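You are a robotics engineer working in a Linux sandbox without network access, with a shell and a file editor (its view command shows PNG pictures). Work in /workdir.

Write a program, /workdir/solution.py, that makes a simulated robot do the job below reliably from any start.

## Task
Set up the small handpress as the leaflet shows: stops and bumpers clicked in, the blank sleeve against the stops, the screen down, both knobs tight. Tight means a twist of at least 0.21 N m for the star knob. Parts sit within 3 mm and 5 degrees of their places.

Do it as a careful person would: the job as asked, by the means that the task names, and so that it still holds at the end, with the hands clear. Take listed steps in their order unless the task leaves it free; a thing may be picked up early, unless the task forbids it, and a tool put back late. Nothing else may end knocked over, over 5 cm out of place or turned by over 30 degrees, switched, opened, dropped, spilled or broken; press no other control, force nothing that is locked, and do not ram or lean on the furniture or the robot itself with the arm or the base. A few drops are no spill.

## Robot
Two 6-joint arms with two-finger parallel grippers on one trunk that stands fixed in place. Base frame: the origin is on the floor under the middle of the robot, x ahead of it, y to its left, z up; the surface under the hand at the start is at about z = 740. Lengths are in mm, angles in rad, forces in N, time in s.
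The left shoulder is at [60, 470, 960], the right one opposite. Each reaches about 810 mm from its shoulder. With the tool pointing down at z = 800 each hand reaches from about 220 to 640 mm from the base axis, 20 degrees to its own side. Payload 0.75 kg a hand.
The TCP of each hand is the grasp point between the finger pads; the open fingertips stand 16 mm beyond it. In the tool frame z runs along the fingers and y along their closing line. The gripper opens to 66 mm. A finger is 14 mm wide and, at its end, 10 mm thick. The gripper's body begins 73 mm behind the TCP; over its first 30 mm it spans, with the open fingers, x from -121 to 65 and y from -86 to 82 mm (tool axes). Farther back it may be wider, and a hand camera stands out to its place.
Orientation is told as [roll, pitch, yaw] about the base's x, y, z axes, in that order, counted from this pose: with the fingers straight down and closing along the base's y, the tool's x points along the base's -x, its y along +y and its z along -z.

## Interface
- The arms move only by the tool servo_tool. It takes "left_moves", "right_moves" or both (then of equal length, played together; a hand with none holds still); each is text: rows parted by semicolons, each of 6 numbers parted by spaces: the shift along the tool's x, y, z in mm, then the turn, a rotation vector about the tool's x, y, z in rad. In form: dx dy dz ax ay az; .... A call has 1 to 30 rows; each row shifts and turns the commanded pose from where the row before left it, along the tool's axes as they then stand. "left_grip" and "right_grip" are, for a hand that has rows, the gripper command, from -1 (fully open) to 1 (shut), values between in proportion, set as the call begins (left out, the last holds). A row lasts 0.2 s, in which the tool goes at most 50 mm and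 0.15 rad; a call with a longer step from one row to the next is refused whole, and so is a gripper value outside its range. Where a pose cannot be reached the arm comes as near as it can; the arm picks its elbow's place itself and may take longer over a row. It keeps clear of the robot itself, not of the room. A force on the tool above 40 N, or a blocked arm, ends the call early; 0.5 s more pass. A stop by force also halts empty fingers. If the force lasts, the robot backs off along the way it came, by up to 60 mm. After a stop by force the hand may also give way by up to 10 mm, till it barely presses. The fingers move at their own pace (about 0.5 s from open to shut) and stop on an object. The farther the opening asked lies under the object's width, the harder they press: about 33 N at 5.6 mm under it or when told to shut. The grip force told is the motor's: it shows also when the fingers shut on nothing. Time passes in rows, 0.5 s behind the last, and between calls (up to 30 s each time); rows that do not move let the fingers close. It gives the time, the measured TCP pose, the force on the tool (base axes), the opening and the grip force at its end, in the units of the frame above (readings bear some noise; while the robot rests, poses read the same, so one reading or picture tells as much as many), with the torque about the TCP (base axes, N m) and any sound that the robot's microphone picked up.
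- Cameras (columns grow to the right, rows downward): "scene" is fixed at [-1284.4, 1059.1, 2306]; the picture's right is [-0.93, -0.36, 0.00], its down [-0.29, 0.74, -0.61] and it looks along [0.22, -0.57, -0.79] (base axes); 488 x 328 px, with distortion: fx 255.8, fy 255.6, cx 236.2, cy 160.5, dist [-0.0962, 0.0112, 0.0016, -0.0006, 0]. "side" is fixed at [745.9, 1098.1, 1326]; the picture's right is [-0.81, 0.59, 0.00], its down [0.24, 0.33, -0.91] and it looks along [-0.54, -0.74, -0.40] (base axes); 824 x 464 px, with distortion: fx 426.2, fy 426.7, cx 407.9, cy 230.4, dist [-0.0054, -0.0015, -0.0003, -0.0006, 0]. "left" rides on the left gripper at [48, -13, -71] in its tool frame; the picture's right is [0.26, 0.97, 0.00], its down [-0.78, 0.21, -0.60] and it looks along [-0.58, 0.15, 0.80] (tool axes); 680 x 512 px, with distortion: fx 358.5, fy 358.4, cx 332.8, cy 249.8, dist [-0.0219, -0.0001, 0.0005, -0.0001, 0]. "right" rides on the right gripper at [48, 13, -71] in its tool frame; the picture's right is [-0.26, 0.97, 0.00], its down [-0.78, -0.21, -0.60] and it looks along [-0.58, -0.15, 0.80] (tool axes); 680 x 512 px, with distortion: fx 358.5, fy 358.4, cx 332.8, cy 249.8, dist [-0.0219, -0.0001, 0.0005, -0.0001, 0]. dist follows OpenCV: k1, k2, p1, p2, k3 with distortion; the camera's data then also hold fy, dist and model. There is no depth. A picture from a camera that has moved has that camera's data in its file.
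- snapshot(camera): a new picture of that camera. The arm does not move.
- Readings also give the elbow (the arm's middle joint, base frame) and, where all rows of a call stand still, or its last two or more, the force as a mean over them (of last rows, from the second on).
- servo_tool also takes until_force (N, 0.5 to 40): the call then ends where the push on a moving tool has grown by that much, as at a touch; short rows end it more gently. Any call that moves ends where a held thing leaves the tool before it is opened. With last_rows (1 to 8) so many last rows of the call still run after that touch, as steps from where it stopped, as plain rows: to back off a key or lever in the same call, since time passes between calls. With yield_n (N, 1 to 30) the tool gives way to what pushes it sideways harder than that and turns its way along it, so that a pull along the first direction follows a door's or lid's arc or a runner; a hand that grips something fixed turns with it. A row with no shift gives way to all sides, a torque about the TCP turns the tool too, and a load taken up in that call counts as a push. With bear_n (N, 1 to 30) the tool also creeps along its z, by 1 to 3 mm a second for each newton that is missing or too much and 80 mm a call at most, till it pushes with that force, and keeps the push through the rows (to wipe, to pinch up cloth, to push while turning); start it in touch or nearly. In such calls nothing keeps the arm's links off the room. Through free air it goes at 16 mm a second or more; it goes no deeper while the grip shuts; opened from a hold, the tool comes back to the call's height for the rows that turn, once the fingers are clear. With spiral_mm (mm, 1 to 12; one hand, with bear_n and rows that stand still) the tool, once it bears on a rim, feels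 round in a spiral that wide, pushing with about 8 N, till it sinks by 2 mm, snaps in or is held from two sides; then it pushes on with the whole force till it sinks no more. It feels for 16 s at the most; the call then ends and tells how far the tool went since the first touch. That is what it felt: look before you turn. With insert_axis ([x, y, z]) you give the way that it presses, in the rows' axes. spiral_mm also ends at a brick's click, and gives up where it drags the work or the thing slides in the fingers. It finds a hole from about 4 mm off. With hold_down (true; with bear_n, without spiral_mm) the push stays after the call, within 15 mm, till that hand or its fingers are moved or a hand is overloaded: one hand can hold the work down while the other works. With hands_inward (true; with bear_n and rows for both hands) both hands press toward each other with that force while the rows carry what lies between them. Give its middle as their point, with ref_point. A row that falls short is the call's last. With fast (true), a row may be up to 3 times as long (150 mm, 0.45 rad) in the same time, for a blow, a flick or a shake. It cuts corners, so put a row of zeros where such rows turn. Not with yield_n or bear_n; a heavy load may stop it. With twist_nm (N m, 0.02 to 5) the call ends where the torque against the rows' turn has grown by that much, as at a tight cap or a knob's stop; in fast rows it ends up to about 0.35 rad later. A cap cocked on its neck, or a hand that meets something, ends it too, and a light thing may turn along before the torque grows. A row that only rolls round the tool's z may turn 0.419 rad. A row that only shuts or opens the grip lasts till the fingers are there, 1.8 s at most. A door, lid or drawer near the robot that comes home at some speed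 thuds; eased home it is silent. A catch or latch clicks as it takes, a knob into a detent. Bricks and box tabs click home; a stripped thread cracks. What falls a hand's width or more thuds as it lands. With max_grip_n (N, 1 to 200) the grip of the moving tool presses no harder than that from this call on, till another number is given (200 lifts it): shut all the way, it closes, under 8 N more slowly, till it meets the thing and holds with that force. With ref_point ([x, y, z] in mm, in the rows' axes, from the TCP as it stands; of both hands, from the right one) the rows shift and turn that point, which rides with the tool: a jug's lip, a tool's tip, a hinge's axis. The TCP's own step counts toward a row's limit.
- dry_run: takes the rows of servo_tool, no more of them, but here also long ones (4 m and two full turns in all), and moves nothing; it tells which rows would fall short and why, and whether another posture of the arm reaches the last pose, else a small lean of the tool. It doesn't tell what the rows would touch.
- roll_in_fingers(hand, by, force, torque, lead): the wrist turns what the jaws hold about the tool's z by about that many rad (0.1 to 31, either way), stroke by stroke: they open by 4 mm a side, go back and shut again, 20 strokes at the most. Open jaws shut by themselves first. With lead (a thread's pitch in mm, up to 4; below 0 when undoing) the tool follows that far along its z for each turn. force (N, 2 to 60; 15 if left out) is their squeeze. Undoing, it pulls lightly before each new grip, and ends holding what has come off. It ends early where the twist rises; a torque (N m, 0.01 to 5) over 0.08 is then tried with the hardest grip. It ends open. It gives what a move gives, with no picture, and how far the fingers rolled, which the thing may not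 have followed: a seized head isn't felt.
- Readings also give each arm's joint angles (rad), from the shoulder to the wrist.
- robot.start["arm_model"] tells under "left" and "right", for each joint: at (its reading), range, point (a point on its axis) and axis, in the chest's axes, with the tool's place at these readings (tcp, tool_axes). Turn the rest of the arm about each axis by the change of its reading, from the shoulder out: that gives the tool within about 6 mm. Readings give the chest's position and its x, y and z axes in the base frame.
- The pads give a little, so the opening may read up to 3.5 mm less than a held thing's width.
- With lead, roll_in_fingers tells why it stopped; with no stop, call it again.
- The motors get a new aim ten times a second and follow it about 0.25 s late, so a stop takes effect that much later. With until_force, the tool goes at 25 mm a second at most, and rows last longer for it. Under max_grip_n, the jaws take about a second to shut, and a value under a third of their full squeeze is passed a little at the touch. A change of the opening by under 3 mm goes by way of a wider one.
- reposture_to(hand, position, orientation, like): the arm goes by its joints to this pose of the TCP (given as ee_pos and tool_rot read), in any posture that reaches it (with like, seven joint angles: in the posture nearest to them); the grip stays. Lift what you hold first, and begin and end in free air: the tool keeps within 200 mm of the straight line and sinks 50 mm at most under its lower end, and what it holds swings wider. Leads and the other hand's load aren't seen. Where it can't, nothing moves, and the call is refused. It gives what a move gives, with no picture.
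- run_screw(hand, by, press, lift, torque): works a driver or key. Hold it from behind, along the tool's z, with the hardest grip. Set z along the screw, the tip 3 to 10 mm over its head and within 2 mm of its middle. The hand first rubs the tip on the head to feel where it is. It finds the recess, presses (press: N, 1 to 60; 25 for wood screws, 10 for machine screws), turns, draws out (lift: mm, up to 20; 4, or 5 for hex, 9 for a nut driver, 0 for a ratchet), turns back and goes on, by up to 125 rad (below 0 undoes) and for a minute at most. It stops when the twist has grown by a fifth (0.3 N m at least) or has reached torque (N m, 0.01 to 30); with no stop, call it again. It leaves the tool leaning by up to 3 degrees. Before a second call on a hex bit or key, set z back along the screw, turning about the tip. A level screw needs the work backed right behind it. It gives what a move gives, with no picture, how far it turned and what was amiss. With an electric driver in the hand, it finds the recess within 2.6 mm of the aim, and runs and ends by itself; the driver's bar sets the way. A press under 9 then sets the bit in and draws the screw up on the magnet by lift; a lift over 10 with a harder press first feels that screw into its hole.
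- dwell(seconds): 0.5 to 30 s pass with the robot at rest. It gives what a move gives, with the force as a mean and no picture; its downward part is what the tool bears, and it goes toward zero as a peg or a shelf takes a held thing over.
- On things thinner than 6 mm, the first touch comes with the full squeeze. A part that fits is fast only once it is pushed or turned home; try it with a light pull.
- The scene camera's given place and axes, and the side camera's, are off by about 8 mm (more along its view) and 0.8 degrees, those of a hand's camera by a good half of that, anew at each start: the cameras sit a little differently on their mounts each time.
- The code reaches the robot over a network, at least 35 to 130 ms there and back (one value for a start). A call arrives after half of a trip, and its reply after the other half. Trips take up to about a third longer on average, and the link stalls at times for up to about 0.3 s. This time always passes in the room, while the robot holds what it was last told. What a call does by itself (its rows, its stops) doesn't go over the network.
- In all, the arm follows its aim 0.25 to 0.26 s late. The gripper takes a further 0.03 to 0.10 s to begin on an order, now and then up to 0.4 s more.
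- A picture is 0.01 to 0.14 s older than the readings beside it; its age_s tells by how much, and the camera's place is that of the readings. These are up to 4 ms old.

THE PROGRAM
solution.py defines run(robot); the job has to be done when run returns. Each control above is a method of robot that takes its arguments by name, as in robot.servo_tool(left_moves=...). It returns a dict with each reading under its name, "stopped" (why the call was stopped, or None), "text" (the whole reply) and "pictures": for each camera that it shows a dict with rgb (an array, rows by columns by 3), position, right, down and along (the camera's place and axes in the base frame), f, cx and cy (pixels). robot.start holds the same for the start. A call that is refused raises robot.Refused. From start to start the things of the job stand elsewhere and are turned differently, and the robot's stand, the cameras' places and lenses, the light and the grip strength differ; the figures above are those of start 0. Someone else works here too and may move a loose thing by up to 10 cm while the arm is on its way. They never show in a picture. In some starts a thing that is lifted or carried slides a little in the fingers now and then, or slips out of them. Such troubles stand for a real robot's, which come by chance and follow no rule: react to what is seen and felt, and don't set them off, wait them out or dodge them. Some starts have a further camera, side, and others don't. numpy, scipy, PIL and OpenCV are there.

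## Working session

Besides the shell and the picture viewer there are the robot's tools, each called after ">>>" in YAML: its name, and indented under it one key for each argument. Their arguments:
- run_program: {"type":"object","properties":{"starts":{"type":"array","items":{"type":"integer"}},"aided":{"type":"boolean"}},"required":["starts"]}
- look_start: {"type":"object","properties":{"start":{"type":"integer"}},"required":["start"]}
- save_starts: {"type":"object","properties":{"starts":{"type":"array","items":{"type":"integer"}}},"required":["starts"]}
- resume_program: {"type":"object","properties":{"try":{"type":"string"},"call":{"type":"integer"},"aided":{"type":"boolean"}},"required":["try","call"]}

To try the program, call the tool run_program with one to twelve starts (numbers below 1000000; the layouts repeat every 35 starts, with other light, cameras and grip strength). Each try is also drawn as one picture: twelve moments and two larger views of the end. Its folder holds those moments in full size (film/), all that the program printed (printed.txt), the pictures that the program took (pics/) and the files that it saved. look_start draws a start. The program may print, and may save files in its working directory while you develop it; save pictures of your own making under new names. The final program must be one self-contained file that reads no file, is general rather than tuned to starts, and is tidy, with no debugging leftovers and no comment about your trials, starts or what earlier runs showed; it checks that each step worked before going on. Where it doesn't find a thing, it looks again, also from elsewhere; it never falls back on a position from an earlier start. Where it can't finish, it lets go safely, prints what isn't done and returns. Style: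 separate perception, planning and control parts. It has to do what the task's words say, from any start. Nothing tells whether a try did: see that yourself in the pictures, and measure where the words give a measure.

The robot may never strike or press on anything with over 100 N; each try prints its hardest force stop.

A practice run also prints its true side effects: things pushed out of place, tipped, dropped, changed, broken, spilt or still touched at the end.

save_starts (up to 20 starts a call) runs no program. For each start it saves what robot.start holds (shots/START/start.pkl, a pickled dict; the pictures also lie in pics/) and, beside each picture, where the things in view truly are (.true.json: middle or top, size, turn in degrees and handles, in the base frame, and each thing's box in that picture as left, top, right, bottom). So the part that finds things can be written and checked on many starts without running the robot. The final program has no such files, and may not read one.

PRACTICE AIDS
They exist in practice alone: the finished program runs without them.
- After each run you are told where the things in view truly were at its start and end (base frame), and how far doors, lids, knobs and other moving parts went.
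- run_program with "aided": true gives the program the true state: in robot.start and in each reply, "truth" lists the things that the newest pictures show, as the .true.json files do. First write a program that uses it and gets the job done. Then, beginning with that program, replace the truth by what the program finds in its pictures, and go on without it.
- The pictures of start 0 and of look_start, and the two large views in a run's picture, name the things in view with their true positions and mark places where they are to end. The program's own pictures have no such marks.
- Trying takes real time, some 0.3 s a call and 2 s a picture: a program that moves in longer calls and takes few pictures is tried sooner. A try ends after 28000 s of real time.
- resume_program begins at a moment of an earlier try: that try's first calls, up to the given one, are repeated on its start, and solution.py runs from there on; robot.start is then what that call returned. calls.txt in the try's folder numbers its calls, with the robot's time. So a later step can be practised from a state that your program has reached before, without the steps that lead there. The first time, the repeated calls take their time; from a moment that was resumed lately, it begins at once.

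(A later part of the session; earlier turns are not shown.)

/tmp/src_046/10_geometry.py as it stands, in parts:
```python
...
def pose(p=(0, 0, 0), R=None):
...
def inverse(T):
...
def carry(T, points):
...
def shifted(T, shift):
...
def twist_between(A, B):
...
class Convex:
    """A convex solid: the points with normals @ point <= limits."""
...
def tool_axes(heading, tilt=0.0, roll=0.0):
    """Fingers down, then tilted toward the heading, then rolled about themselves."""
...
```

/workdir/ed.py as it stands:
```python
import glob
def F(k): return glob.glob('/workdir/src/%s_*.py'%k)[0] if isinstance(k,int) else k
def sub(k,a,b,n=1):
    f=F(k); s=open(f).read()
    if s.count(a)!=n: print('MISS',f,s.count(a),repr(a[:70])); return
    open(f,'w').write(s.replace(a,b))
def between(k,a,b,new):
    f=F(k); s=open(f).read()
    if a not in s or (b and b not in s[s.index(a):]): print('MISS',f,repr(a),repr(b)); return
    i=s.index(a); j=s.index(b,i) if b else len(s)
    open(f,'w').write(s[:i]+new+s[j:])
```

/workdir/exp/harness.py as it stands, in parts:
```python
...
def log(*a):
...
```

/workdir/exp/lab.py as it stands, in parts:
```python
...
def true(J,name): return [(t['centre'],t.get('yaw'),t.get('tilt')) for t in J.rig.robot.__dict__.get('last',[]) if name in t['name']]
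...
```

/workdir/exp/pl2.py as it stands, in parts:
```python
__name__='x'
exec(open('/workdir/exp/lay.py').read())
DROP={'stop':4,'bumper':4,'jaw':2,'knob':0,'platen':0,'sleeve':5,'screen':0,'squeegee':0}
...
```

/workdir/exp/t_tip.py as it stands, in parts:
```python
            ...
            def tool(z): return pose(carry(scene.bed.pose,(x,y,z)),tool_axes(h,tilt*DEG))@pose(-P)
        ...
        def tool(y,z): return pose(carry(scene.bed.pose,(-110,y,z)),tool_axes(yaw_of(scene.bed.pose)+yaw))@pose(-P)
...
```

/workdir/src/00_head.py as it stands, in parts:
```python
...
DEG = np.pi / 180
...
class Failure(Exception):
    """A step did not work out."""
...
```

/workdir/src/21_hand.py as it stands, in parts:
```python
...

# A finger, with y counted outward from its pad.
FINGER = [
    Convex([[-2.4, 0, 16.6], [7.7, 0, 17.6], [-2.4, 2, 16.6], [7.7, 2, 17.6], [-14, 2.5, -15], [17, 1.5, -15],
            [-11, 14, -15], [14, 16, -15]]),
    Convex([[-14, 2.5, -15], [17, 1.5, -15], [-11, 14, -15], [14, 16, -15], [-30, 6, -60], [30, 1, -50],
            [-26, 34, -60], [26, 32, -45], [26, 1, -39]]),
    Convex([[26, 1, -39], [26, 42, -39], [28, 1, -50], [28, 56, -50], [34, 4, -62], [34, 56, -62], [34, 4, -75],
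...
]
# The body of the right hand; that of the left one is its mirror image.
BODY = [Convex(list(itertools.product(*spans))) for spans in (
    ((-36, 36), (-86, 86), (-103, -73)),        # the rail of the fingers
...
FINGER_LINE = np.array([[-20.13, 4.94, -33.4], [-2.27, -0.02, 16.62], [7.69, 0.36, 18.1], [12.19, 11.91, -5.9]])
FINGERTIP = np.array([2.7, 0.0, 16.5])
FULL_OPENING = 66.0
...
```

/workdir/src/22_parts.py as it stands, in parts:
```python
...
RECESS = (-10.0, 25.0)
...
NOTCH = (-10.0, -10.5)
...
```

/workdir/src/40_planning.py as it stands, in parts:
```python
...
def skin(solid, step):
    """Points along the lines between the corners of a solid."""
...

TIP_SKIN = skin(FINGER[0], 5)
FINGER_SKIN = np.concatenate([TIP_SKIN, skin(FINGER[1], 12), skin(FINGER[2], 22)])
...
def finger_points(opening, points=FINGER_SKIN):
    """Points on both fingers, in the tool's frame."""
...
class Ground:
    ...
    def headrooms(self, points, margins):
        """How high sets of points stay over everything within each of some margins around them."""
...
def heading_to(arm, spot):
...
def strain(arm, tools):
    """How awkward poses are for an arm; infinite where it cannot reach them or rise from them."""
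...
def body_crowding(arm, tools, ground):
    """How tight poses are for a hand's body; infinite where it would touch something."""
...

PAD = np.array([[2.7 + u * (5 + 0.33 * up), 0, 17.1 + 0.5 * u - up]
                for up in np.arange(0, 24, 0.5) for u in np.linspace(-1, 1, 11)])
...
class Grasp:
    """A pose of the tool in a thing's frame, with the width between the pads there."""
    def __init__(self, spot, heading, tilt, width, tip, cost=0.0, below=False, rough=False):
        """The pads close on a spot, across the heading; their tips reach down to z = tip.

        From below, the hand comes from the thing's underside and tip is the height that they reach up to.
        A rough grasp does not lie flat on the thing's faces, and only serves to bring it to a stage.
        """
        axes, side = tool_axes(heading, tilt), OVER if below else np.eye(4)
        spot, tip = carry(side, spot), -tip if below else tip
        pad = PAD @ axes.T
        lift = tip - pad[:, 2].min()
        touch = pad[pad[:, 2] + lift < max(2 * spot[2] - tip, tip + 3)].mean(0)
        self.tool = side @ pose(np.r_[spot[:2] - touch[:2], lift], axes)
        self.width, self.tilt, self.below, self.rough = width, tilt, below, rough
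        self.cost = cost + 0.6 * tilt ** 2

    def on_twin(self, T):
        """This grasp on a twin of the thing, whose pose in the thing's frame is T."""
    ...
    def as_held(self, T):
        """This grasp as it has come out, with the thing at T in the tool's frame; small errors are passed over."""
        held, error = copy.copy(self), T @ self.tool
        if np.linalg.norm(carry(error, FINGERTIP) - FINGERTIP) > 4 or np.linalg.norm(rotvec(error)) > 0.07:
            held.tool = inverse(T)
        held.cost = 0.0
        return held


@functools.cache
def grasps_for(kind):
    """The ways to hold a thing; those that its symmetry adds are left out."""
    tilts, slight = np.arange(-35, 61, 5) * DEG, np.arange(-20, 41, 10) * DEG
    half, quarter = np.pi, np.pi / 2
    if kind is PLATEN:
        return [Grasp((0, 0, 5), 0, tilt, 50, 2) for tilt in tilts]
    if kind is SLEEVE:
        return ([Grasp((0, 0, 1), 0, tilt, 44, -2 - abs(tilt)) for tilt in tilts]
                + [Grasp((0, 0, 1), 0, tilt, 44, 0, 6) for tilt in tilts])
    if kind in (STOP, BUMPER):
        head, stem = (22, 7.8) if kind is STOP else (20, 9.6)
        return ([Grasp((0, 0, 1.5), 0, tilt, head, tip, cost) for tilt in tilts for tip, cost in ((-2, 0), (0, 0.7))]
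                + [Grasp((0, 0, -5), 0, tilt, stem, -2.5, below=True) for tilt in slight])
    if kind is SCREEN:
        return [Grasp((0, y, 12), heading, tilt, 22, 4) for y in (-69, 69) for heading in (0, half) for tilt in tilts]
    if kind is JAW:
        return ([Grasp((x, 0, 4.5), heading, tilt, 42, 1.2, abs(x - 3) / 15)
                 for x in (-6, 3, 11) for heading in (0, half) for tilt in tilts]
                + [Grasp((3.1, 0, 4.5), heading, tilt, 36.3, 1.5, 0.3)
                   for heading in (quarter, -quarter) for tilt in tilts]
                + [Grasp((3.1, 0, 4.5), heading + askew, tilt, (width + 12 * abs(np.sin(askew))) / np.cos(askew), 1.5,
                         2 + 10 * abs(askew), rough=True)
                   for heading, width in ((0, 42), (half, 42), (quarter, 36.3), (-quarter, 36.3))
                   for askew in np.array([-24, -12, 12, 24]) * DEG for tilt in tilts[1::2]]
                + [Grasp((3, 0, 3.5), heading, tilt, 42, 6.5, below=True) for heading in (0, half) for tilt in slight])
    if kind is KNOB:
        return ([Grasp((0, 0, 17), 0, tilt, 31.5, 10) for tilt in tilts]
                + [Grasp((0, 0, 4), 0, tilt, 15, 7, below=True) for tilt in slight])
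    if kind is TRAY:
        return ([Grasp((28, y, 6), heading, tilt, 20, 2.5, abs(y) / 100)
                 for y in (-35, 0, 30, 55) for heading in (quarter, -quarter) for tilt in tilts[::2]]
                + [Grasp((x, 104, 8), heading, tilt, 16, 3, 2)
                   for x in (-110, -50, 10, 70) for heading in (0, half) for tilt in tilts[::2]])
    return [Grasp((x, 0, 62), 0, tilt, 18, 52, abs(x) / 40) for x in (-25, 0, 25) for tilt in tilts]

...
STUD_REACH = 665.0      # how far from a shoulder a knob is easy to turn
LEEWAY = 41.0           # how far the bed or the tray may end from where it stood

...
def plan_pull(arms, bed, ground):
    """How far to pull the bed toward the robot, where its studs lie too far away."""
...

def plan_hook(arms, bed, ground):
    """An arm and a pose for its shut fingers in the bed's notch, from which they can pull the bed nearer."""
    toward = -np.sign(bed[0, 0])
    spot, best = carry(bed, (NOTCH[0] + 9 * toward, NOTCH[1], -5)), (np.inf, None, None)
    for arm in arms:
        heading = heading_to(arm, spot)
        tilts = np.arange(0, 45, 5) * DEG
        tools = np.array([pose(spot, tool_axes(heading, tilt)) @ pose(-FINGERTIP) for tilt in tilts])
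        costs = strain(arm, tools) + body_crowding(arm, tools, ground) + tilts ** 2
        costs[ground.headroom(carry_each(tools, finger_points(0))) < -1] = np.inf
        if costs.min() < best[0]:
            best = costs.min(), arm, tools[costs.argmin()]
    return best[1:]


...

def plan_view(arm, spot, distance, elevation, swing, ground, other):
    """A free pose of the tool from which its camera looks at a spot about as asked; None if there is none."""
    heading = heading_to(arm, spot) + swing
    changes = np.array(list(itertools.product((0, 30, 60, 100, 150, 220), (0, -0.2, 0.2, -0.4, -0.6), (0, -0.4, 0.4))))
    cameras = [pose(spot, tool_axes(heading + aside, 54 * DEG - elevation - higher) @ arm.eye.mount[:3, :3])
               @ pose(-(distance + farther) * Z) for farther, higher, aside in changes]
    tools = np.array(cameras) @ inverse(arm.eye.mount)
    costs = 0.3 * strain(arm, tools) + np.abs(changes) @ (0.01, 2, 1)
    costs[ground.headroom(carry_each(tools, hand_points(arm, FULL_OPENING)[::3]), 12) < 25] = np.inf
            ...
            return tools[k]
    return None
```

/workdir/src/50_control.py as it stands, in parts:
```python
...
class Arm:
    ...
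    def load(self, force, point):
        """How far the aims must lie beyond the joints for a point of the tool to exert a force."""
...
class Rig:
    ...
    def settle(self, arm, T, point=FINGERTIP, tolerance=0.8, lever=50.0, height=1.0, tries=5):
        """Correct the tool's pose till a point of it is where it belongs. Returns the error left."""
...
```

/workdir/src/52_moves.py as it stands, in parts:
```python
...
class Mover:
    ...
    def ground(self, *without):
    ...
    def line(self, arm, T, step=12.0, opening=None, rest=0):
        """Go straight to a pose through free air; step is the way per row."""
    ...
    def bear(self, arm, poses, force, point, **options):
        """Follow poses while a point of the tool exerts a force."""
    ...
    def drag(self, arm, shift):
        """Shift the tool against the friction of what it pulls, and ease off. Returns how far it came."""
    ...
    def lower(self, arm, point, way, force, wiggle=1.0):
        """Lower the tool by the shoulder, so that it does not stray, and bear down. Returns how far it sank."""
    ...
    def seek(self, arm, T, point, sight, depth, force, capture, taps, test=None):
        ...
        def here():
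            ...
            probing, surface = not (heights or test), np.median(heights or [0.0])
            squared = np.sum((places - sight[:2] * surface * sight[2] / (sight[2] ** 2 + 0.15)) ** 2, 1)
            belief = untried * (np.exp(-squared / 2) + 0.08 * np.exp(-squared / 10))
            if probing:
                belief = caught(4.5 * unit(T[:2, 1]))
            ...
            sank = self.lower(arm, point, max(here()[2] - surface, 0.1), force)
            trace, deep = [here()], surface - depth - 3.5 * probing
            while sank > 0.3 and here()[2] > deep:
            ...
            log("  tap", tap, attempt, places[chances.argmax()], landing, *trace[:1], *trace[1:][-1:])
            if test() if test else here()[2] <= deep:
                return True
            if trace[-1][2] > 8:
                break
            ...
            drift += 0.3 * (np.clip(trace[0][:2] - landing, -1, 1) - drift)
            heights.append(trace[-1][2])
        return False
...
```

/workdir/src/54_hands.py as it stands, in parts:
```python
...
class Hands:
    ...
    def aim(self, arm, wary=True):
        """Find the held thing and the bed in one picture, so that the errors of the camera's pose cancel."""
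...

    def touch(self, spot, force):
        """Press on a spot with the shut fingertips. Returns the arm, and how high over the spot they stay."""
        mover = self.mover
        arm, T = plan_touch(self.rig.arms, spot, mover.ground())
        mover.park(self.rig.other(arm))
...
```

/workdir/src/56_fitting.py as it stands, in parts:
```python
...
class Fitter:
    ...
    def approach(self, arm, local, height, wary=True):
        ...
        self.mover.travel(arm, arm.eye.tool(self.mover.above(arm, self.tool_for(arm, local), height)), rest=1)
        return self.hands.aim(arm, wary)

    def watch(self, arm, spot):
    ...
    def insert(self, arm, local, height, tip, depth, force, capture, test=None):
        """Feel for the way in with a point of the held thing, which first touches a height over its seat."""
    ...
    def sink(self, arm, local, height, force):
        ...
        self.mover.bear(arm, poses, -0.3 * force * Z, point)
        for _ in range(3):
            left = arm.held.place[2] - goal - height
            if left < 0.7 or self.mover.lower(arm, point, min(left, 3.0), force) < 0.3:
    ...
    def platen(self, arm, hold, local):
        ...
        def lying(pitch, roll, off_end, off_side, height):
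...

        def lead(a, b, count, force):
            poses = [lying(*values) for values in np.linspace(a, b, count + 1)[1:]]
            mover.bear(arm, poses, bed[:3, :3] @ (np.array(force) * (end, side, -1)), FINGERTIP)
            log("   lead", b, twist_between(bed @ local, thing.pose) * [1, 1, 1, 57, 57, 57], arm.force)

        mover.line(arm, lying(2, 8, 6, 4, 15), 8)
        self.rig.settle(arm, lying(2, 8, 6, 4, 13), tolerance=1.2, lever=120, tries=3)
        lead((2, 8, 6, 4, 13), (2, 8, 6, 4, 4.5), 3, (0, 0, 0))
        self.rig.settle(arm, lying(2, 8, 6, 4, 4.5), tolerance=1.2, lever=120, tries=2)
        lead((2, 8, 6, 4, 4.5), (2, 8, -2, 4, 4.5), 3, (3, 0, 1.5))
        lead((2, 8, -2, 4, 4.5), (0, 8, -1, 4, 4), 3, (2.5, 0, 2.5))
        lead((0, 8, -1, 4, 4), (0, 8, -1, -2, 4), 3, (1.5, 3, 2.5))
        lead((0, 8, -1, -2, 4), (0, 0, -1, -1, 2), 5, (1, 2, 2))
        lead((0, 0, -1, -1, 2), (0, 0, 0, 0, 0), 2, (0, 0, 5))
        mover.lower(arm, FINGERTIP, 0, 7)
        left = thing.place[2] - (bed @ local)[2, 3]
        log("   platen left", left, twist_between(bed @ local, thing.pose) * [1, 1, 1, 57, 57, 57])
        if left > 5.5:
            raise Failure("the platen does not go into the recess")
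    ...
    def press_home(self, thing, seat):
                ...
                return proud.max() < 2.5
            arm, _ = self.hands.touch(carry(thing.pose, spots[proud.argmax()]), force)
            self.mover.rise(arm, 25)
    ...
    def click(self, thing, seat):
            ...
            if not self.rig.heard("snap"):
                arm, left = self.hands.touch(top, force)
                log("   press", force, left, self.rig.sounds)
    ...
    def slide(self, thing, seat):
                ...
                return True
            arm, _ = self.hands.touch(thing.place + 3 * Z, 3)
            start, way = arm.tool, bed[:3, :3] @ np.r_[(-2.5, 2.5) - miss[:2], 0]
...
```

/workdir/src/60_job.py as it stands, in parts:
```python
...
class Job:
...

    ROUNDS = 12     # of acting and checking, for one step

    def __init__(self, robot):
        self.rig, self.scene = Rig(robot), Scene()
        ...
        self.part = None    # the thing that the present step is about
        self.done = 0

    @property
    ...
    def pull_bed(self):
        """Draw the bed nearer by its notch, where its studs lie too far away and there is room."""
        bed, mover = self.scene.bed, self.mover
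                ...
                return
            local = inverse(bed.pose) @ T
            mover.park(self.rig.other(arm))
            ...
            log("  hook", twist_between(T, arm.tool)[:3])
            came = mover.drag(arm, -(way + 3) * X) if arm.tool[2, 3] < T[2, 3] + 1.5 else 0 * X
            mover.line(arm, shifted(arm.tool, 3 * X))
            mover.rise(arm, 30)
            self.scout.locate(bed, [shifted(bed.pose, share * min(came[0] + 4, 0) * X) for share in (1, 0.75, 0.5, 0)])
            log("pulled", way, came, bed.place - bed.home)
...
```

```bash
cd /workdir && cp -r src src_ctx8 && cat > /tmp/e1.py <<'EOF'
import sys; sys.path.insert(0,'/workdir')
from ed import *
sub(21,'''# A finger, with y counted outward from its pad.
''','''# A finger as it looks, and the block that its end needs room for; y is counted outward from the pad.
''')
sub(21,''']
# The body of the right hand''',''']
FINGER_END = Convex(list(itertools.product((-7, 7), (0, 10), (-15, 16.4))))
# The body of the right hand''')
sub(21,'FINGERTIP = np.array([2.7, 0.0, 16.5])','FINGERTIP = np.array([0.0, 0.0, 16.4])')
sub(40,'TIP_SKIN = skin(FINGER[0], 5)','TIP_SKIN = skin(FINGER_END, 6)')
between(40,'PAD = np.array','OVER =','''PAD = np.array([FINGERTIP + (x, 0, -up) for up in np.arange(0, 24, 0.5) for x in np.linspace(-7, 7, 15)])
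''')
sub(40,'''        self.cost = cost + 0.6 * tilt ** 2
''','''        self.cost = cost + 0.6 * tilt ** 2
        self.slack = max(3.3, 1.1 * (spot[2] - tip))    # how far the thing may slide out before the grasp is rough
''')
sub(40,'''            held.tool = inverse(T)
        held.cost = 0.0
        return held
''','''            held.tool = inverse(T)
        held.cost, held.rough = 0.0, self.rough or self.has_slid(T)
        return held

    def has_slid(self, T):
        """Is little of the thing left between the pads, with it at T in the tool's frame?"""
        drawn = carry(inverse(T), FINGERTIP)[2] - carry(self.tool, FINGERTIP)[2]
        return drawn * (-1 if self.below else 1) > self.slack
''')
sub(40,'Grasp((x, 0, 4.5), heading, tilt, 42, 1.2, abs','Grasp((x, 0, 4.8), heading, tilt, 42, 1.8, abs')
sub(40,'Grasp((3.1, 0, 4.5), heading, tilt, 36.3, 1.5, 0.3)','Grasp((3.1, 0, 4.8), heading, tilt, 36.3, 1.8, 0.3)')
sub(40,'Grasp((0, 0, 17), 0, tilt, 31.5, 10)','Grasp((0, 0, 17), 0, tilt, 31.5, 11)')
sub(40,'for tip, cost in ((-2, 0), (0, 0.7))]','for tip, cost in ((-1.5, 0), (0.5, 0.7))]')
sub(40,'Grasp((0, 0, -5), 0, tilt, stem, -2.5, below=True)','Grasp((0, 0, -5.5), 0, tilt, stem, -3, below=True)')
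between(40,'def plan_hook','def plan_view','''def fingertips_on(spot, axes):
    """The pose of the tool at which the lowest part of its shut fingers is on a spot."""
    points = finger_points(0, FINGER_END.corners) @ axes.T
    lowest = points[:, 2].min()
    return pose(spot - np.r_[points[points[:, 2] < lowest + 1, :2].mean(0), lowest], axes)


def cheapest_pose(options, ground, margin, depth=0.0):
    """The easiest of some options (arm, pose, cost) for shut fingers, which may seem to sink in by a depth."""
    best = np.inf, None, None
    for arm, T, cost in options:
        room = ground.headrooms(carry(T, finger_points(0)), (margin, 4))
        cost += strain(arm, T[None])[0] + body_crowding(arm, T[None], ground)[0] + (room[1] < -depth)
        if room[0] > -depth and cost < best[0]:
            best = cost, arm, T
    return best[1:]


def plan_hook(arms, bed, ground):
    """An arm and a pose for its shut fingers in the bed's recess or notch, from which they can pull the bed nearer."""
    toward, options = -np.sign(bed[0, 0]), []
    for arm, (middle, half) in itertools.product(arms, ((RECESS, 126.5), (NOTCH, 20.0))):
        spot = carry(bed, (middle[0] + (half - 10 - HOOK_GAP) * toward, middle[1], -6))
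        heading = heading_to(arm, spot)
        for tilt, across in itertools.product(np.arange(0, 45, 5) * DEG, (-np.pi / 2, np.pi / 2)):
            T = fingertips_on(spot, tool_axes(heading, tilt, heading + across))
            options.append((arm, shifted(T, (spot - carry(T, FINGERTIP)) * [1, 1, 0]), 3 * tilt ** 2))
    return cheapest_pose(options, ground, 1)


def plan_touch(arms, spot, ground):
    """An arm and a pose in which its shut fingertips rest on a spot, over a ground without the thing that is there."""
    arm, T = cheapest_pose([(arm, fingertips_on(spot, tool_axes(heading_to(arm, spot), tilt, roll)), 2 * tilt ** 2 + roll)
                            for arm in arms for tilt in np.arange(0, 60, 5) * DEG for roll in (0, np.pi / 2)],
                           ground, 2, 1.5)
    if arm is None:
        raise Failure("no hand can press there")
    return arm, T


''')
sub(40,'''LEEWAY = 41.0 ''','''HOOK_GAP = 6.0          # between the fingers and the wall by which they are to pull the bed
LEEWAY = 41.0 ''')
sub(54,'''    def touch(self, spot, force):
        """Press on a spot with the shut fingertips.''','''    def touch(self, thing, spot, force):
        """Press on a spot of a thing with the shut fingertips.''')
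sub(54,'plan_touch(self.rig.arms, spot, mover.ground())','plan_touch(self.rig.arms, spot, mover.ground(thing))')
sub(56,'self.hands.touch(carry(thing.pose','self.hands.touch(thing, carry(thing.pose')
sub(56,'self.hands.touch(top, force)','self.hands.touch(thing, top, force)')
sub(56,'self.hands.touch(thing.place + 3 * Z, 3)','self.hands.touch(thing, thing.place + 3 * Z, 3)')
sub(56,'''        return self.hands.aim(arm, wary)
''','''        view = self.hands.aim(arm, wary)
        if arm.style.has_slid(arm.grasp):
            raise Failure(f"the {arm.held.kind.name} has slid in the fingers")
        return view
''')
between(56,'        def lead(a, b','        mover.lower(arm, FINGERTIP, 0, 7)','''        def lead(a, b, count, force):
            """Returns how far the platen then is from its seat, toward the two walls."""
            poses = [lying(*values) for values in np.linspace(a, b, count + 1)[1:]]
            mover.bear(arm, poses, bed[:3, :3] @ (np.array(force) * (end, side, -1)), FINGERTIP)
            log("   lead", b, twist_between(bed @ local, thing.pose) * [1, 1, 1, 57, 57, 57], arm.force)
            return (carry(inverse(bed), thing.place) - local[:3, 3])[:2] * (end, side)

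        mover.line(arm, lying(2.5, 8, 12, 6, 15), 8)
        self.rig.settle(arm, lying(2.5, 8, 12, 6, 13), tolerance=1.2, lever=120, tries=3)
        lead((2.5, 8, 12, 6, 13), (2.5, 8, 12, 6, 2), 4, (0, 0, 1))
        past = lead((2.5, 8, 12, 6, 2), (2, 8, -4, 5, 3), 5, (3, 0, 1.5))[0]
        if past > 6.5:
            raise Failure("the platen misses the end of the recess")
        lead((2, 8, -2 - past, 5, 3), (0, 8, -1 - past, 4, 4), 3, (2.5, 0, 2.5))
        lead((0, 8, -1 - past, 4, 4), (0, 8, -1 - past, -2, 4), 3, (1.5, 3, 2.5))
        lead((0, 8, -1 - past, -2, 4), (0, 0, -1 - past, -1, 2), 5, (1, 2, 2))
        lead((0, 0, -1 - past, -1, 2), (0, 0, -past, 0, 0), 2, (0, 0, 5))
''')
# seek
sub(52,'''            squared = np.sum((places - sight[:2] * surface * sight[2] / (sight[2] ** 2 + 0.15)) ** 2, 1)
            belief = untried * (np.exp(-squared / 2) + 0.08 * np.exp(-squared / 10))
''','''            shift = sight[:2] * surface * sight[2] / (sight[2] ** 2 + 0.15)
            squared = np.sum((places - np.multiply.outer((0.1, 0.55, 1.0), shift)[:, None]) ** 2, -1)
            belief = untried * np.sum(np.exp(-squared / 2) + 0.08 * np.exp(-squared / 10), 0)
''')
sub(52,'surface - depth - 3.5 * probing','surface - depth - 1.8 * probing')
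sub(52,'heights.append(trace[-1][2])','heights.append(max(trace[-1][2], -3.0))')
sub(52,'''            if test() if test else here()[2] <= deep:
''','''            if test() if test else here()[2] <= deep:
                log("  found", arm.held.kind.name, arm.name, tap, here(), "%.2f" % surface, sight)
''')
# hook
between(60,'        for _ in range(3):\n            way = plan_pull','            local = inverse(bed.pose) @ T','''        while self.pulls < self.PULLS:
            way = plan_pull(self.rig.arms, bed, mover.ground(*filter(bed.carries, self.scene.things)))
            arm, T = plan_hook(self.rig.arms, bed.pose, mover.ground()) if way >= 8 else (None, None)
            if arm is None:
                return
            self.pulls += 1
''')
sub(60,'''            came = mover.drag(arm, -(way + 3) * X) if arm.tool[2, 3] < T[2, 3] + 1.5 else 0 * X
''','''            came = np.zeros(3)
            if arm.tool[2, 3] < T[2, 3] + 3:
                came = mover.drag(arm, -(way + HOOK_GAP - 1) * X)
            else:
                arm.shunned.append(arm.q)
''')
sub(60,'min(came[0] + 4, 0)','min(came[0] + HOOK_GAP, 0)')
sub(60,'''    ROUNDS = 12     # of acting and checking, for one step
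''','''    ROUNDS = 12     # of acting and checking, for one step
    PULLS = 6       # at the bed, in all
''')
sub(60,'        self.done = 0\n','        self.done = self.pulls = 0\n')
sub(60,'Draw the bed nearer by its notch,','Draw the bed nearer by its recess,')
EOF
python3 /tmp/e1.py; cat exp/pl2.py exp/lay.py pall.sh exp/dev.py
```

```text
__name__='x'
exec(open('/workdir/exp/lay.py').read())
DROP={'stop':4,'bumper':4,'jaw':2,'knob':0,'platen':0,'sleeve':5,'screen':0,'squeegee':0}
def setup(s):
    th=truth_things(things(s)); st=pickle.load(open(f'/workdir/shots/{s}/start.pkl','rb')); A=[Arm(h,st) for h in HANDS]
    bed=[t for t in th if t.kind is BED][0]
    if not [t for t in th if t.kind is TRAY]: th.append(Thing(TRAY,[t for t in th if t.kind is SLEEVE][0].pose@pose((0,98,-10))))
    return th,A,bed
for s in map(int,sys.argv[1:]):
    th,A,bed=setup(s); t0=time.time(); out='%d:'%s; pull=[-41 if bed.place[0]>450 else 0,0,0]
    if s!=21: bed.pose=shifted(bed.pose,pull)
    for kind,S in LEAFLET:
        if s==21 and kind is SLEEVE:
            for t in th:
                if t is bed or t.seat is not None: t.pose=shifted(t.pose,pull)
        C=[t for t in th if t.kind is kind and t.seat is None]; best=None
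        if not C: out+=' ?'; continue
        for t in C:
            g=Ground([o for o in th if o is not t],740.); lv=None; leg=plan_leg(A,t,bed.pose,S,g,2)
            if best is None or leg.cost<best[0].cost: best=leg,t,lv,g
        leg,t,lv,g=best
        if np.isfinite(leg.cost): out+=' %s%.0f%s%s'%(kind.name[:2],leg.cost,'s'*leg.staged,'h'*(leg.take.arm is not leg.leave.arm)+('/%.0f'%(leg.leave.arc/DEG) if leg.leave.arc else ''))
        elif 1:
            tr=[o for o in th if o.kind is TRAY][0]; sh=plan_tray_shift(A,t,tr,th,740.)
            out+=' %s![%s t%.0f]'%(kind.name,t.place.round(),tilt_of(t.pose)/DEG)
            try:
                t1=time.time(); a,T,w=plan_push(A,t,g); out+=' push%s %.0f %.0fs'%(w[:2].round(),grasp_cost(A,kind,shifted(t.pose,w),g),time.time()-t1)
            except Failure: out+=' nopush'
            if sh is not None:
                out+=' tray%s'%sh[:2].round()
                for o in list(filter(tr.carries,th)): o.pose=shifted(o.pose,sh)
                leg=plan_leg(A,t,bed.pose,S,Ground([o for o in th if o is not t],740.),2); out+='%.0f'%leg.cost
        else: out+=' %s!(%s t%.0f y%.0f %.1f)'%(kind.name,t.place.round(),tilt_of(t.pose)/DEG,yaw_of(t.pose)/DEG,Access(A,grasps_for(kind),kind.twins(t.pose),g).costs.min())
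        t.pose=bed.pose@S; t.seat=S
    print(out,'%.0fs'%(time.time()-t0),flush=True)
exec(open('/workdir/exp/dev.py').read())
import json
def things(s):
    d={}
    for f in glob.glob(f'/workdir/shots/{s}/pics/*.true.json'):
        for t in json.load(open(f))['things']: d[(t['name'],tuple(t['centre']))]=t
    return list(d.values())
if __name__=='__main__':
  for s in range(35):
    th=things(s); g=lambda n:[t for t in th if t['name']==n]
    b=g('press bed')[0]; T=level(*b['centre'][:2],770,(b['yaw']+90)*DEG)
    r=lambda p:'%d/%d'%tuple(np.hypot(*(carry(T,p)[:2]-[60,k*470])) for k in (1,-1))
    sc=g('sleeve screen')[0]; bo=g('screen board')
    print(s,b['centre'][:2],int(b['yaw']+90),'studs',r([139,73,0]),r([139,-23,0]),'far',r([75,58,0]),'mid',r([-10,25,0]),'slot',r([-60,-90,0]),'scr',[int(x) for x in sc['centre'][:2]],int(sc['yaw']),'pl',[[int(x) for x in t['centre'][:2]] for t in g('glass platen')],'sl',[[int(x) for x in t['centre'][:2]]+[int(t['yaw'])] for t in g('blank sleeve')],'sq',[[int(x) for x in t['centre'][:2]]+[int(t['yaw'])] for t in g('small squeegee')])
export OMP_NUM_THREADS=1 OPENBLAS_NUM_THREADS=1; (python3 $1 $(seq 0 2 34) > v/p0.txt 2>&1 & python3 $1 $(seq 1 2 34) > v/p1.txt 2>&1; wait); sort -n v/p0.txt v/p1.txt
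import sys,pickle,glob
import numpy as np
for _f in sorted(glob.glob('/workdir/src/*.py'))+['/workdir/exp/harness.py','/workdir/exp/lab.py']: exec(compile(open(_f).read(),_f,'exec'))
```

```bash
cd /workdir && python3 - <<'EOF'
from ed import *
sub(56,"past = lead((2.5, 8, 12, 6, 2), (2, 8, -4, 5, 3), 5, (3, 0, 1.5))[0]","past = max(lead((2.5, 8, 12, 6, 2), (2, 8, -4, 5, 3), 5, (3, 0, 1.5)), 0.0)")
sub(56,'''from its seat, toward the two walls."""''','''from its seat, toward the end wall."""''')
sub(56,"return (carry(inverse(bed), thing.place) - local[:3, 3])[:2] * (end, side)","return (carry(inverse(bed), thing.place) - local[:3, 3])[0] * end")
EOF
time bash pall.sh exp/pl2.py
```

```text
0: pl2 st2 st1 stop![[ 390. -233.  755.] t48] nopush bu1 bu1 sl2 sc0 ja4s ja6s kn4s kn2/60 sq0 5s
1: pl2 st1 st4h st4h bu1 bu1 sl1 sc1 ja4s jaw![[ 540. -372.  751.] t14] push[ 0. 28.] inf 0s kn3/60 kn2/60 sq0 7s
2: pl1 st1 st1 st2 bu2 bu3 sl4s sc0 ja5s jaw![[ 699. -183.  746.] t28] nopush kn4s kn4/60 sq1 5s
3: pl2 st3 st4h ? bu1 bu1 sl1 sc1 ja6s jaw![[ 653. -381.  748.] t0] nopush tray[-41.   0.]5 kn3/60 kn2/60 sq0 5s
4: pl4 st1 st1 ? bu1 bu1 sl1 sc1 ja3 ja6s kn2/60 kn1/60 sq0 3s
5: pl2 st2 st1 st1 bu1 bu1 sl2 sc0 ja3s ja5s kn4s kn2/60 sq0 4s
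6: pl2 st2 st1 ? bu1 bu1 sl2 sc0 ja3s ja4 kn4s kn2/60 sq0 3s
7: pl2 st1 st3 ? bu1 bu1 sl1 sc1 ja5s jaw![[ 673. -344.  743.] t14] nopush tray[-41.   0.]13 kn3/60 kn2/60 sq0 5s
8: pl3 st2 st1 ? bu2 bu4 sl1 sc1 ja6s ja4s kn5s kn2/60 sq1 3s
9: pl2 st3 st1 st1 bu1 bu1 sl2 sc1 ja4s ja17s kn4s kn3/60 sq1 4s
10: pl1 st2 st1 st4h bu1 bu1 sl4s sc1 ja3s ja5s kn3s kn3/60 sq1 5s
11: pl2 st2 st1 st1 bu1 ? sl2 sc0 ja4s ja11s kn4s kn2/60 sq0 4s
12: platen![[514. 180. 758.] t0] push[24. 14.] 0 1s tray[-41.   0.]inf st1 st1 st3 bu2 bu5s sl1 sc2 ja5 jaw![[ 557. -398.  751.] t14] push[ -0. -28.] 2 0s kn1/60 kn1/60 sq3 5s
13: pl2 st2 st1 st4h bu1 bu1 sl2 sc0 ja4s ja6s kn4s kn2/60 sq0 5s
14: pl2 st2 st1 st1 bu1 bu1 sl2 sc0 ja3s ja4s kn4s kn2/60 sq0 4s
15: pl2 st2 st1 st1 bu8s bumper![[ 568. -274.  756.] t56] push[53.  0.] 2 0s sl1 sc1 ja13s jaw![[ 702. -390.  748.] t0] nopush tray[-41.   0.]4 kn5s kn2/60 sq0 8s
16: pl2 st2 st1 st5 bu1 bu1 sl2 sc1 ja4s jaw![[ 666. -313.  743.] t14] push[ 0. 28.] inf 1s tray[-41.   0.]4 kn4s kn2/60 sq0 5s
17: pl4 st1 st1 st1 bu1 bu1 sl1 sc1 ja4 ja4s kn2/60 kn1/60 sq0 4s
18: pl3 st1 st2 st9sh bu3 bu8s sl2 sc3 ja1 ja1 kn1/60 kn1/60 squeegee![[ 687. -295.  751.] t0] nopush tray[-41.   0.]inf 4s
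19: pl1 st2 st1 ? bu1 bu1 sl4s sc0 ja4s ja7s kn3s kn3/60 sq1 4s
20: pl2 st2 st1 st1 bu1 bu2 sl2 sc1 ja4s ja15s kn4s kn2/60 sq0 3s
21: pl2 st2 st1 st4h bu1 bu1 sl4 sc1 ja5s ja7s kn4s kn3/60 sq1 5s
22: pl2 st1 st1 st1 bu1 bumper![[ 566. -285.  758.] t90] push[-27. -46.] 6 0s tray[ -0. -41.]4 sl1 sc1 ja4s ja9s kn3/60 kn2/60 sq0 4s
23: pl1 st1 stop![[ 320. -111.  755.] t48] nopush stop![[ 442. -123.  755.] t48] nopush bu2 bu1 sl3s sc0 ja3s jaw![[ 682. -205.  743.] t14] nopush tray[-41.   0.]6 kn2/60 kn4s sq1 6s
24: pl3 st2 st1 ? bu2 ? sl1 sc1 ja6s ja5s kn5s kn2/60 sq1 3s
25: pl2 st2 st1 st1 bu1 bu5h sl2 sc0 ja4s jaw![[ 664. -305.  743.] t14] push[ 0. 28.] inf 1s tray[-41.   0.]4 kn4s kn2/60 sq0 5s
26: pl2 st2 st1 st1 bu1 bumper![[ 520. -255.  756.] t56] push[28.  0.] inf 0s sl2 sc0 ja3s ja7s kn4s kn2/60 sq0 5s
27: pl2 st2 st4h ? bu1 ? sl2 sc0 ja4s ja9s kn4s kn2/60 sq0 4s
28: pl2 st2 st1 st3 bu2 bu4h sl2 sc0 ja4s ja3 kn4s kn2/60 sq0 3s
29: pl1 st1 st1 st1 bu1 bu1 sl4s sc0 ja4s ja6s kn3s kn3/60 sq1 3s
30: pl1 st2 st1 st4h bu1 bu1 sl4s sc0 ja3s ja5s kn3s kn3/60 sq1 5s
31: pl1 st2 st1 st4h bu2 ? sl4s sc0 ja4s jaw![[ 657. -268.  748.] t0] nopush tray[-41.   0.]9 kn3s kn3/60 sq0 4s
32: pl4 st1 st2 st3 bu1 bu1 sl1 sc1 ja4s ja13s kn2/60 kn1/60 sq0 3s
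33: pl2 st1 st1 st1 bu4 bumper![[ 552. -217.  748.] t56] push[-53.   0.] 4 0s tray[-26. -31.]1 sl1 sc1 ja5s ja5s kn3/60 kn2/60 sq0 3s
34: pl2 st2 st1 ? bu1 bu1 sl2 sc0 ja10s ja14s kn4s kn2/60 sq0 3s
real	1m19.766s
user	2m19.822s
sys	0m10.177s
```

```bash
cd /workdir && cat exp/pl3.py exp/f4.py; ls runs | tr '\n' ' ' | cut -c1-2500; python3 - <<'EOF'
import json,glob
for s in (0,1,2,12,15,22,23,26):
    d={}
    for f in glob.glob(f'/workdir/shots/{s}/pics/*.true.json'):
        for t in json.load(open(f))['things']: d[(t['name'],tuple(t['centre']))]=t
    if s==0: print([t for t in d.values() if 'stop' in t['name']])
EOF
```

```text
import sys; A_=sys.argv[1:]; sys.argv=sys.argv[:1]
exec(open('/workdir/exp/pl2.py').read())
ims=[]
for s in map(int,A_):
    th,A,bed=setup(s); g=Ground(th,740.); h=g.maps[0].reshape(g.SIZE)[100:680,150:950]
    im=cv2.applyColorMap(np.clip((h-740)*6,0,255).astype(np.uint8),cv2.COLORMAP_TURBO)[::-1,::-1].copy(); cv2.putText(im,str(s),(10,40),0,1.2,(255,255,255),2); ims.append(im)
    print(s,[(t['name'],t['centre'],t.get('yaw'),t.get('tilt')) for t in things(s) if t['name'] in('clamp jaw','small squeegee','fittings board','press bed')])
cv2.imwrite('v/a.png',np.vstack([np.hstack(ims[i:i+2]) for i in range(0,len(ims),2)]))
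exec(open('/workdir/exp/dev.py').read())
L=[]; log=lambda *a:L.append(' '.join(map(str,a)))
for n in sys.argv[1:]:
    views,truth=undump('/workdir/runs/%s/survey.pkl'%n.replace('_','_start')); t0=time.process_time(); L.clear()
    eyes=list(dict.fromkeys(v.eye for v in views))
    for e in eyes: e.told_mount=getattr(e,'told_mount',e.mount)
    S=Scene(); sc=Scout(types.SimpleNamespace(arms=[types.SimpleNamespace(eye=e) for e in eyes]),None,S); sc.calibrate(views); miss=S.take_stock(Relief(views,*WORKSPACE))
    if not truth:
        exec(open('/workdir/exp/lay.py').read().split('\n',1)[1].split('if __name')[0]); truth=things(int(n.split('_')[1])%35)
    th=truth_things(truth); W=S.bed.pose@inverse([t for t in th if t.kind is BED][0].pose); out=[]
    for t in S.things:
        c=[W@o.pose for o in th if o.kind is t.kind]
        if not c: continue
        T=min(c,key=lambda T:gap(T,t.pose)); ok=gap(t.pose,T)<3.5 and (t.kind.alike(T,t.pose) or not t.kind.fold) and abs(tilt_of(T)-tilt_of(t.pose))<.1
        if not ok: out.append('%s!(%s d%.0f t%.0f/%.0f)'%(t.kind.name,t.place.round(),gap(t.pose,T),tilt_of(t.pose)/DEG,tilt_of(T)/DEG))
    import re; [print(l) for l in L if "search jaw" in l and (miss or out)]
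    print(n,[k.name for k in miss],*out,'|',*[l.split()[1][:3]+' '+' '.join(x[2:] for x in re.findall(r'-?0\.\d\d(?= \[)',l)) for l in L if 'search' in l],'%.0fs'%(time.process_time()-t0),flush=True)
003_start12 004_start0 005_start1 006_start1 006_start12 006_start21 006_start5 007_start1 008_start17 008_start4 008_start8 009_start4 010_start8 011_start1 011_start15 012_start1 013_start1 014_start1 015_start1 016_start1 017_start1 018_start1 019_start1 020_start1 021_start1 022_start1 023_start1 024_start1 025_start1 026_start1 027_start1 028_start1 029_start1 030_start1 030_start12 030_start4 030_start8 031_start1 032_start1 033_start1 034_start1 035_start1 036_start1 037_start1 038_start1 039_start1 039_start17 039_start5 040_start5 041_start5 042_start5 043_start5 044_start5 045_start5 046_start0 046_start1 046_start12 046_start16 046_start17 046_start23 046_start29 046_start7 047_start7 048_start35 048_start36 048_start42 048_start51 048_start58 048_start64 049_start64 050_start64 
[{'name': 'register stop', 'centre': [339.0, -254.0, 754.0], 'size': [22.0, 22.0, 13.0], 'yaw': -103.0, 'tilt': 0, 'foot_top_z': [748.0, 761.0]}, {'name': 'register stop', 'centre': [389.0, -233.0, 754.0], 'size': [22.0, 22.0, 13.0], 'yaw': 74.0, 'tilt': 48, 'foot_top_z': [741.0, 768.0]}, {'name': 'register stop', 'centre': [332.0, -151.0, 746.0], 'size': [22.0, 22.0, 13.0], 'yaw': 35.0, 'tilt': 0, 'foot_top_z': [740.0, 753.0]}]
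```

```bash
cd /workdir && export OMP_NUM_THREADS=1 OPENBLAS_NUM_THREADS=1 && python3 exp/pl3.py 0 1 2 12 23 26 > /dev/null && python3 -c "
import cv2; a=cv2.imread('v/a.png'); print(a.shape); cv2.imwrite('v/a.png',cv2.resize(a,None,fx=0.9,fy=0.9,interpolation=cv2.INTER_AREA))"
```

```text
(1740, 1600, 3)
```

View /workdir/v/a.png

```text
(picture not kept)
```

```bash
cd /workdir && ls runs/*/survey.pkl | tr '\n' ' '; grep -l survey.pkl exp/*.py; cat src/31_calib.py | sed -n 1,110p
```

```text
runs/008_start17/survey.pkl runs/008_start4/survey.pkl runs/008_start8/survey.pkl runs/011_start1/survey.pkl runs/011_start15/survey.pkl runs/039_start1/survey.pkl runs/039_start17/survey.pkl runs/039_start5/survey.pkl runs/046_start0/survey.pkl runs/046_start1/survey.pkl runs/046_start12/survey.pkl runs/046_start16/survey.pkl runs/046_start17/survey.pkl runs/046_start23/survey.pkl runs/046_start29/survey.pkl runs/046_start7/survey.pkl exp/f4.py
exp/lv.py
exp/q.py
# ----------------------------------------------------------------------------
# Perception: where the hands and their cameras truly are
# ----------------------------------------------------------------------------

def camera_pose(picture):
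    axes = Rotation.from_matrix(np.c_[picture["right"], picture["down"], picture["along"]]).as_matrix()
    return pose(picture["position"], axes)


class Eye:
    """An arm as it truly is: the offsets of its joints and the seat of its camera."""

    def __init__(self, chain, picture, q):
        self.chain, self.told_mount = chain, inverse(chain.forward(q)) @ camera_pose(picture)
        self.reset()

    def reset(self):
        self.offsets = np.zeros(6)
        self.mount = self.mount_prior = self.told_mount

    def tool(self, q):
        return self.chain.forward(q + self.offsets)

    def seat(self, views):
        """Find the camera's place from the open fingers, which stand still in its pictures."""
        view = views[0]
        grey = np.sort([cv2.cvtColor(v.rgb, cv2.COLOR_RGB2GRAY) for v in views], 0)[-2:].mean(0)
        bright = np.log(grey.astype(np.float32) + 15)
        line = np.concatenate([np.linspace(a, b, n + 2)[1:-1] for a, b, n in
                               zip(FINGER_LINE, FINGER_LINE[1:], (20, 5, 16))])
        ahead = np.repeat(unit(np.diff(FINGER_LINE, axis=0)), (20, 5, 16), 0)
        points = np.concatenate([(line + Y * view.opening / 2) * [1, s, 1] for s in (1, -1)])
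        tangents = np.concatenate([ahead * [s, 1, s] for s in (1, -1)])
        R, origin = self.mount[:3, :3], self.mount[:3, 3]

        def pixels(shift):
            return view.pixels((points - origin - shift) @ R)

        outward = unit(pixels(-0.1 * tangents) - pixels(0 * Z))[:, ::-1] * [1, -1]
        best = np.zeros(3)
        for step, width, span in ((1.5, 7, 9), (0.5, 3, 4), (0.15, 1.5, 4), (0.05, 1.2, 3)):
            grid = best + step * (np.indices([2 * span + 1] * 3).reshape(3, -1).T - span) @ R.T
            places = pixels(grid[:, None])
            soft = cv2.GaussianBlur(bright if step > 0.2 else grey.astype(np.float32) / 100, (0, 0), width / 2)
            rise = sample(soft, places + width * outward / 2) - sample(soft, places - width * outward / 2)
            best = grid[rise.mean(1).argmax()]
        self.mount = self.mount_prior = shifted(self.mount, best)
        for v in views:
            v.pose, v.mask = self.tool(v.q) @ self.mount, None


def find_tracks(views, height):
    """Spots of texture that show in several views: rough places, and (view, spot, u, v) rows."""
    sift, clahe = cv2.SIFT_create(1500, contrastThreshold=0.012), cv2.createCLAHE(2, (4, 4))
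    features = []
    for view in views:
        keys, codes = sift.detectAndCompute(clahe.apply(cv2.cvtColor(view.rgb, cv2.COLOR_RGB2GRAY)),
                                            cv2.erode(view.free(), np.ones((11, 11), np.uint8)))
        if not keys:
            raise Failure("a camera shows nothing")
        pixels = np.array([key.pt for key in keys]) - 0.25
        places = view.on_plane(pixels, height)
        near = np.linalg.norm(places - view.origin, axis=1) < 560
        local = view.rays(pixels) @ view.pose[:3, :3]
        features.append((pixels[near], np.sqrt(codes / codes.sum(1, keepdims=True))[near],
                         places[near].astype(np.float32), (local[:, :2] / local[:, 2:])[near]))
    parent = {}

    def root(item):
        while parent.setdefault(item, item) != item:
            item = parent[item]
        return item

    for (i, a), (j, b) in itertools.combinations(enumerate(features), 2):
        close = np.maximum(*(np.abs(a[2][:, None, k] - b[2][:, k]) for k in (0, 1))) < 80
        ours, theirs = np.flatnonzero(close.any(1)), np.flatnonzero(close.any(0))
        if min(len(ours), len(theirs)) < 40:
            continue
        alike = (a[1][ours] @ b[1][theirs].T) * close[np.ix_(ours, theirs)]
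        match, mutual, n = alike.argmax(1), alike.argmax(0), np.arange(len(ours))
        best = alike[n, match]
        alike[n, match] = 0
        good = (1 - best < 0.65 * np.minimum(1 - alike.max(1), 0.25)) & (mutual[match] == n)
        ours, theirs = ours[good], theirs[match[good]]
        if len(ours) < 12:
            continue
        _, fits = cv2.findEssentialMat(a[3][ours], b[3][theirs], np.eye(3), cv2.RANSAC, 0.99, 0.003, 150)
        if fits is not None and fits.sum() >= 10:
            for k, m in zip(ours[fits[:, 0] > 0], theirs[fits[:, 0] > 0]):
                parent[root((i, k))] = root((j, m))
    tracks = {}
    for item in list(parent):
        tracks.setdefault(root(item), []).append(item)
    tracks = [t for t in tracks.values() if len(t) >= 3 and len({i for i, _ in t}) == len(t)]
    if len(tracks) < 60:
        raise Failure("the pictures share too little to find the arms' true poses")
    places = np.array([np.mean([features[i][2][k] for i, k in t], 0) for t in tracks], float)
    return places, np.array([[i, n, *features[i][0][k]] for n, t in enumerate(tracks) for i, k in t])


class Bundle:
    """Joint offsets, camera seats, views and texture spots, adjusted together."""

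    SCATTER = np.array([0.6] * 3 + [0.002] * 3)     # of a view about what the joints tell
    OFFSETS = np.array([0.02, 0.012, 0.015, 0.05, 0.05, 0.05])
    SEAT = np.array([0.4] * 3 + [0.006] * 3)

    def __init__(self, views, height):
        self.views = list(views)
        self.eyes = list(dict.fromkeys(view.eye for view in views))
```

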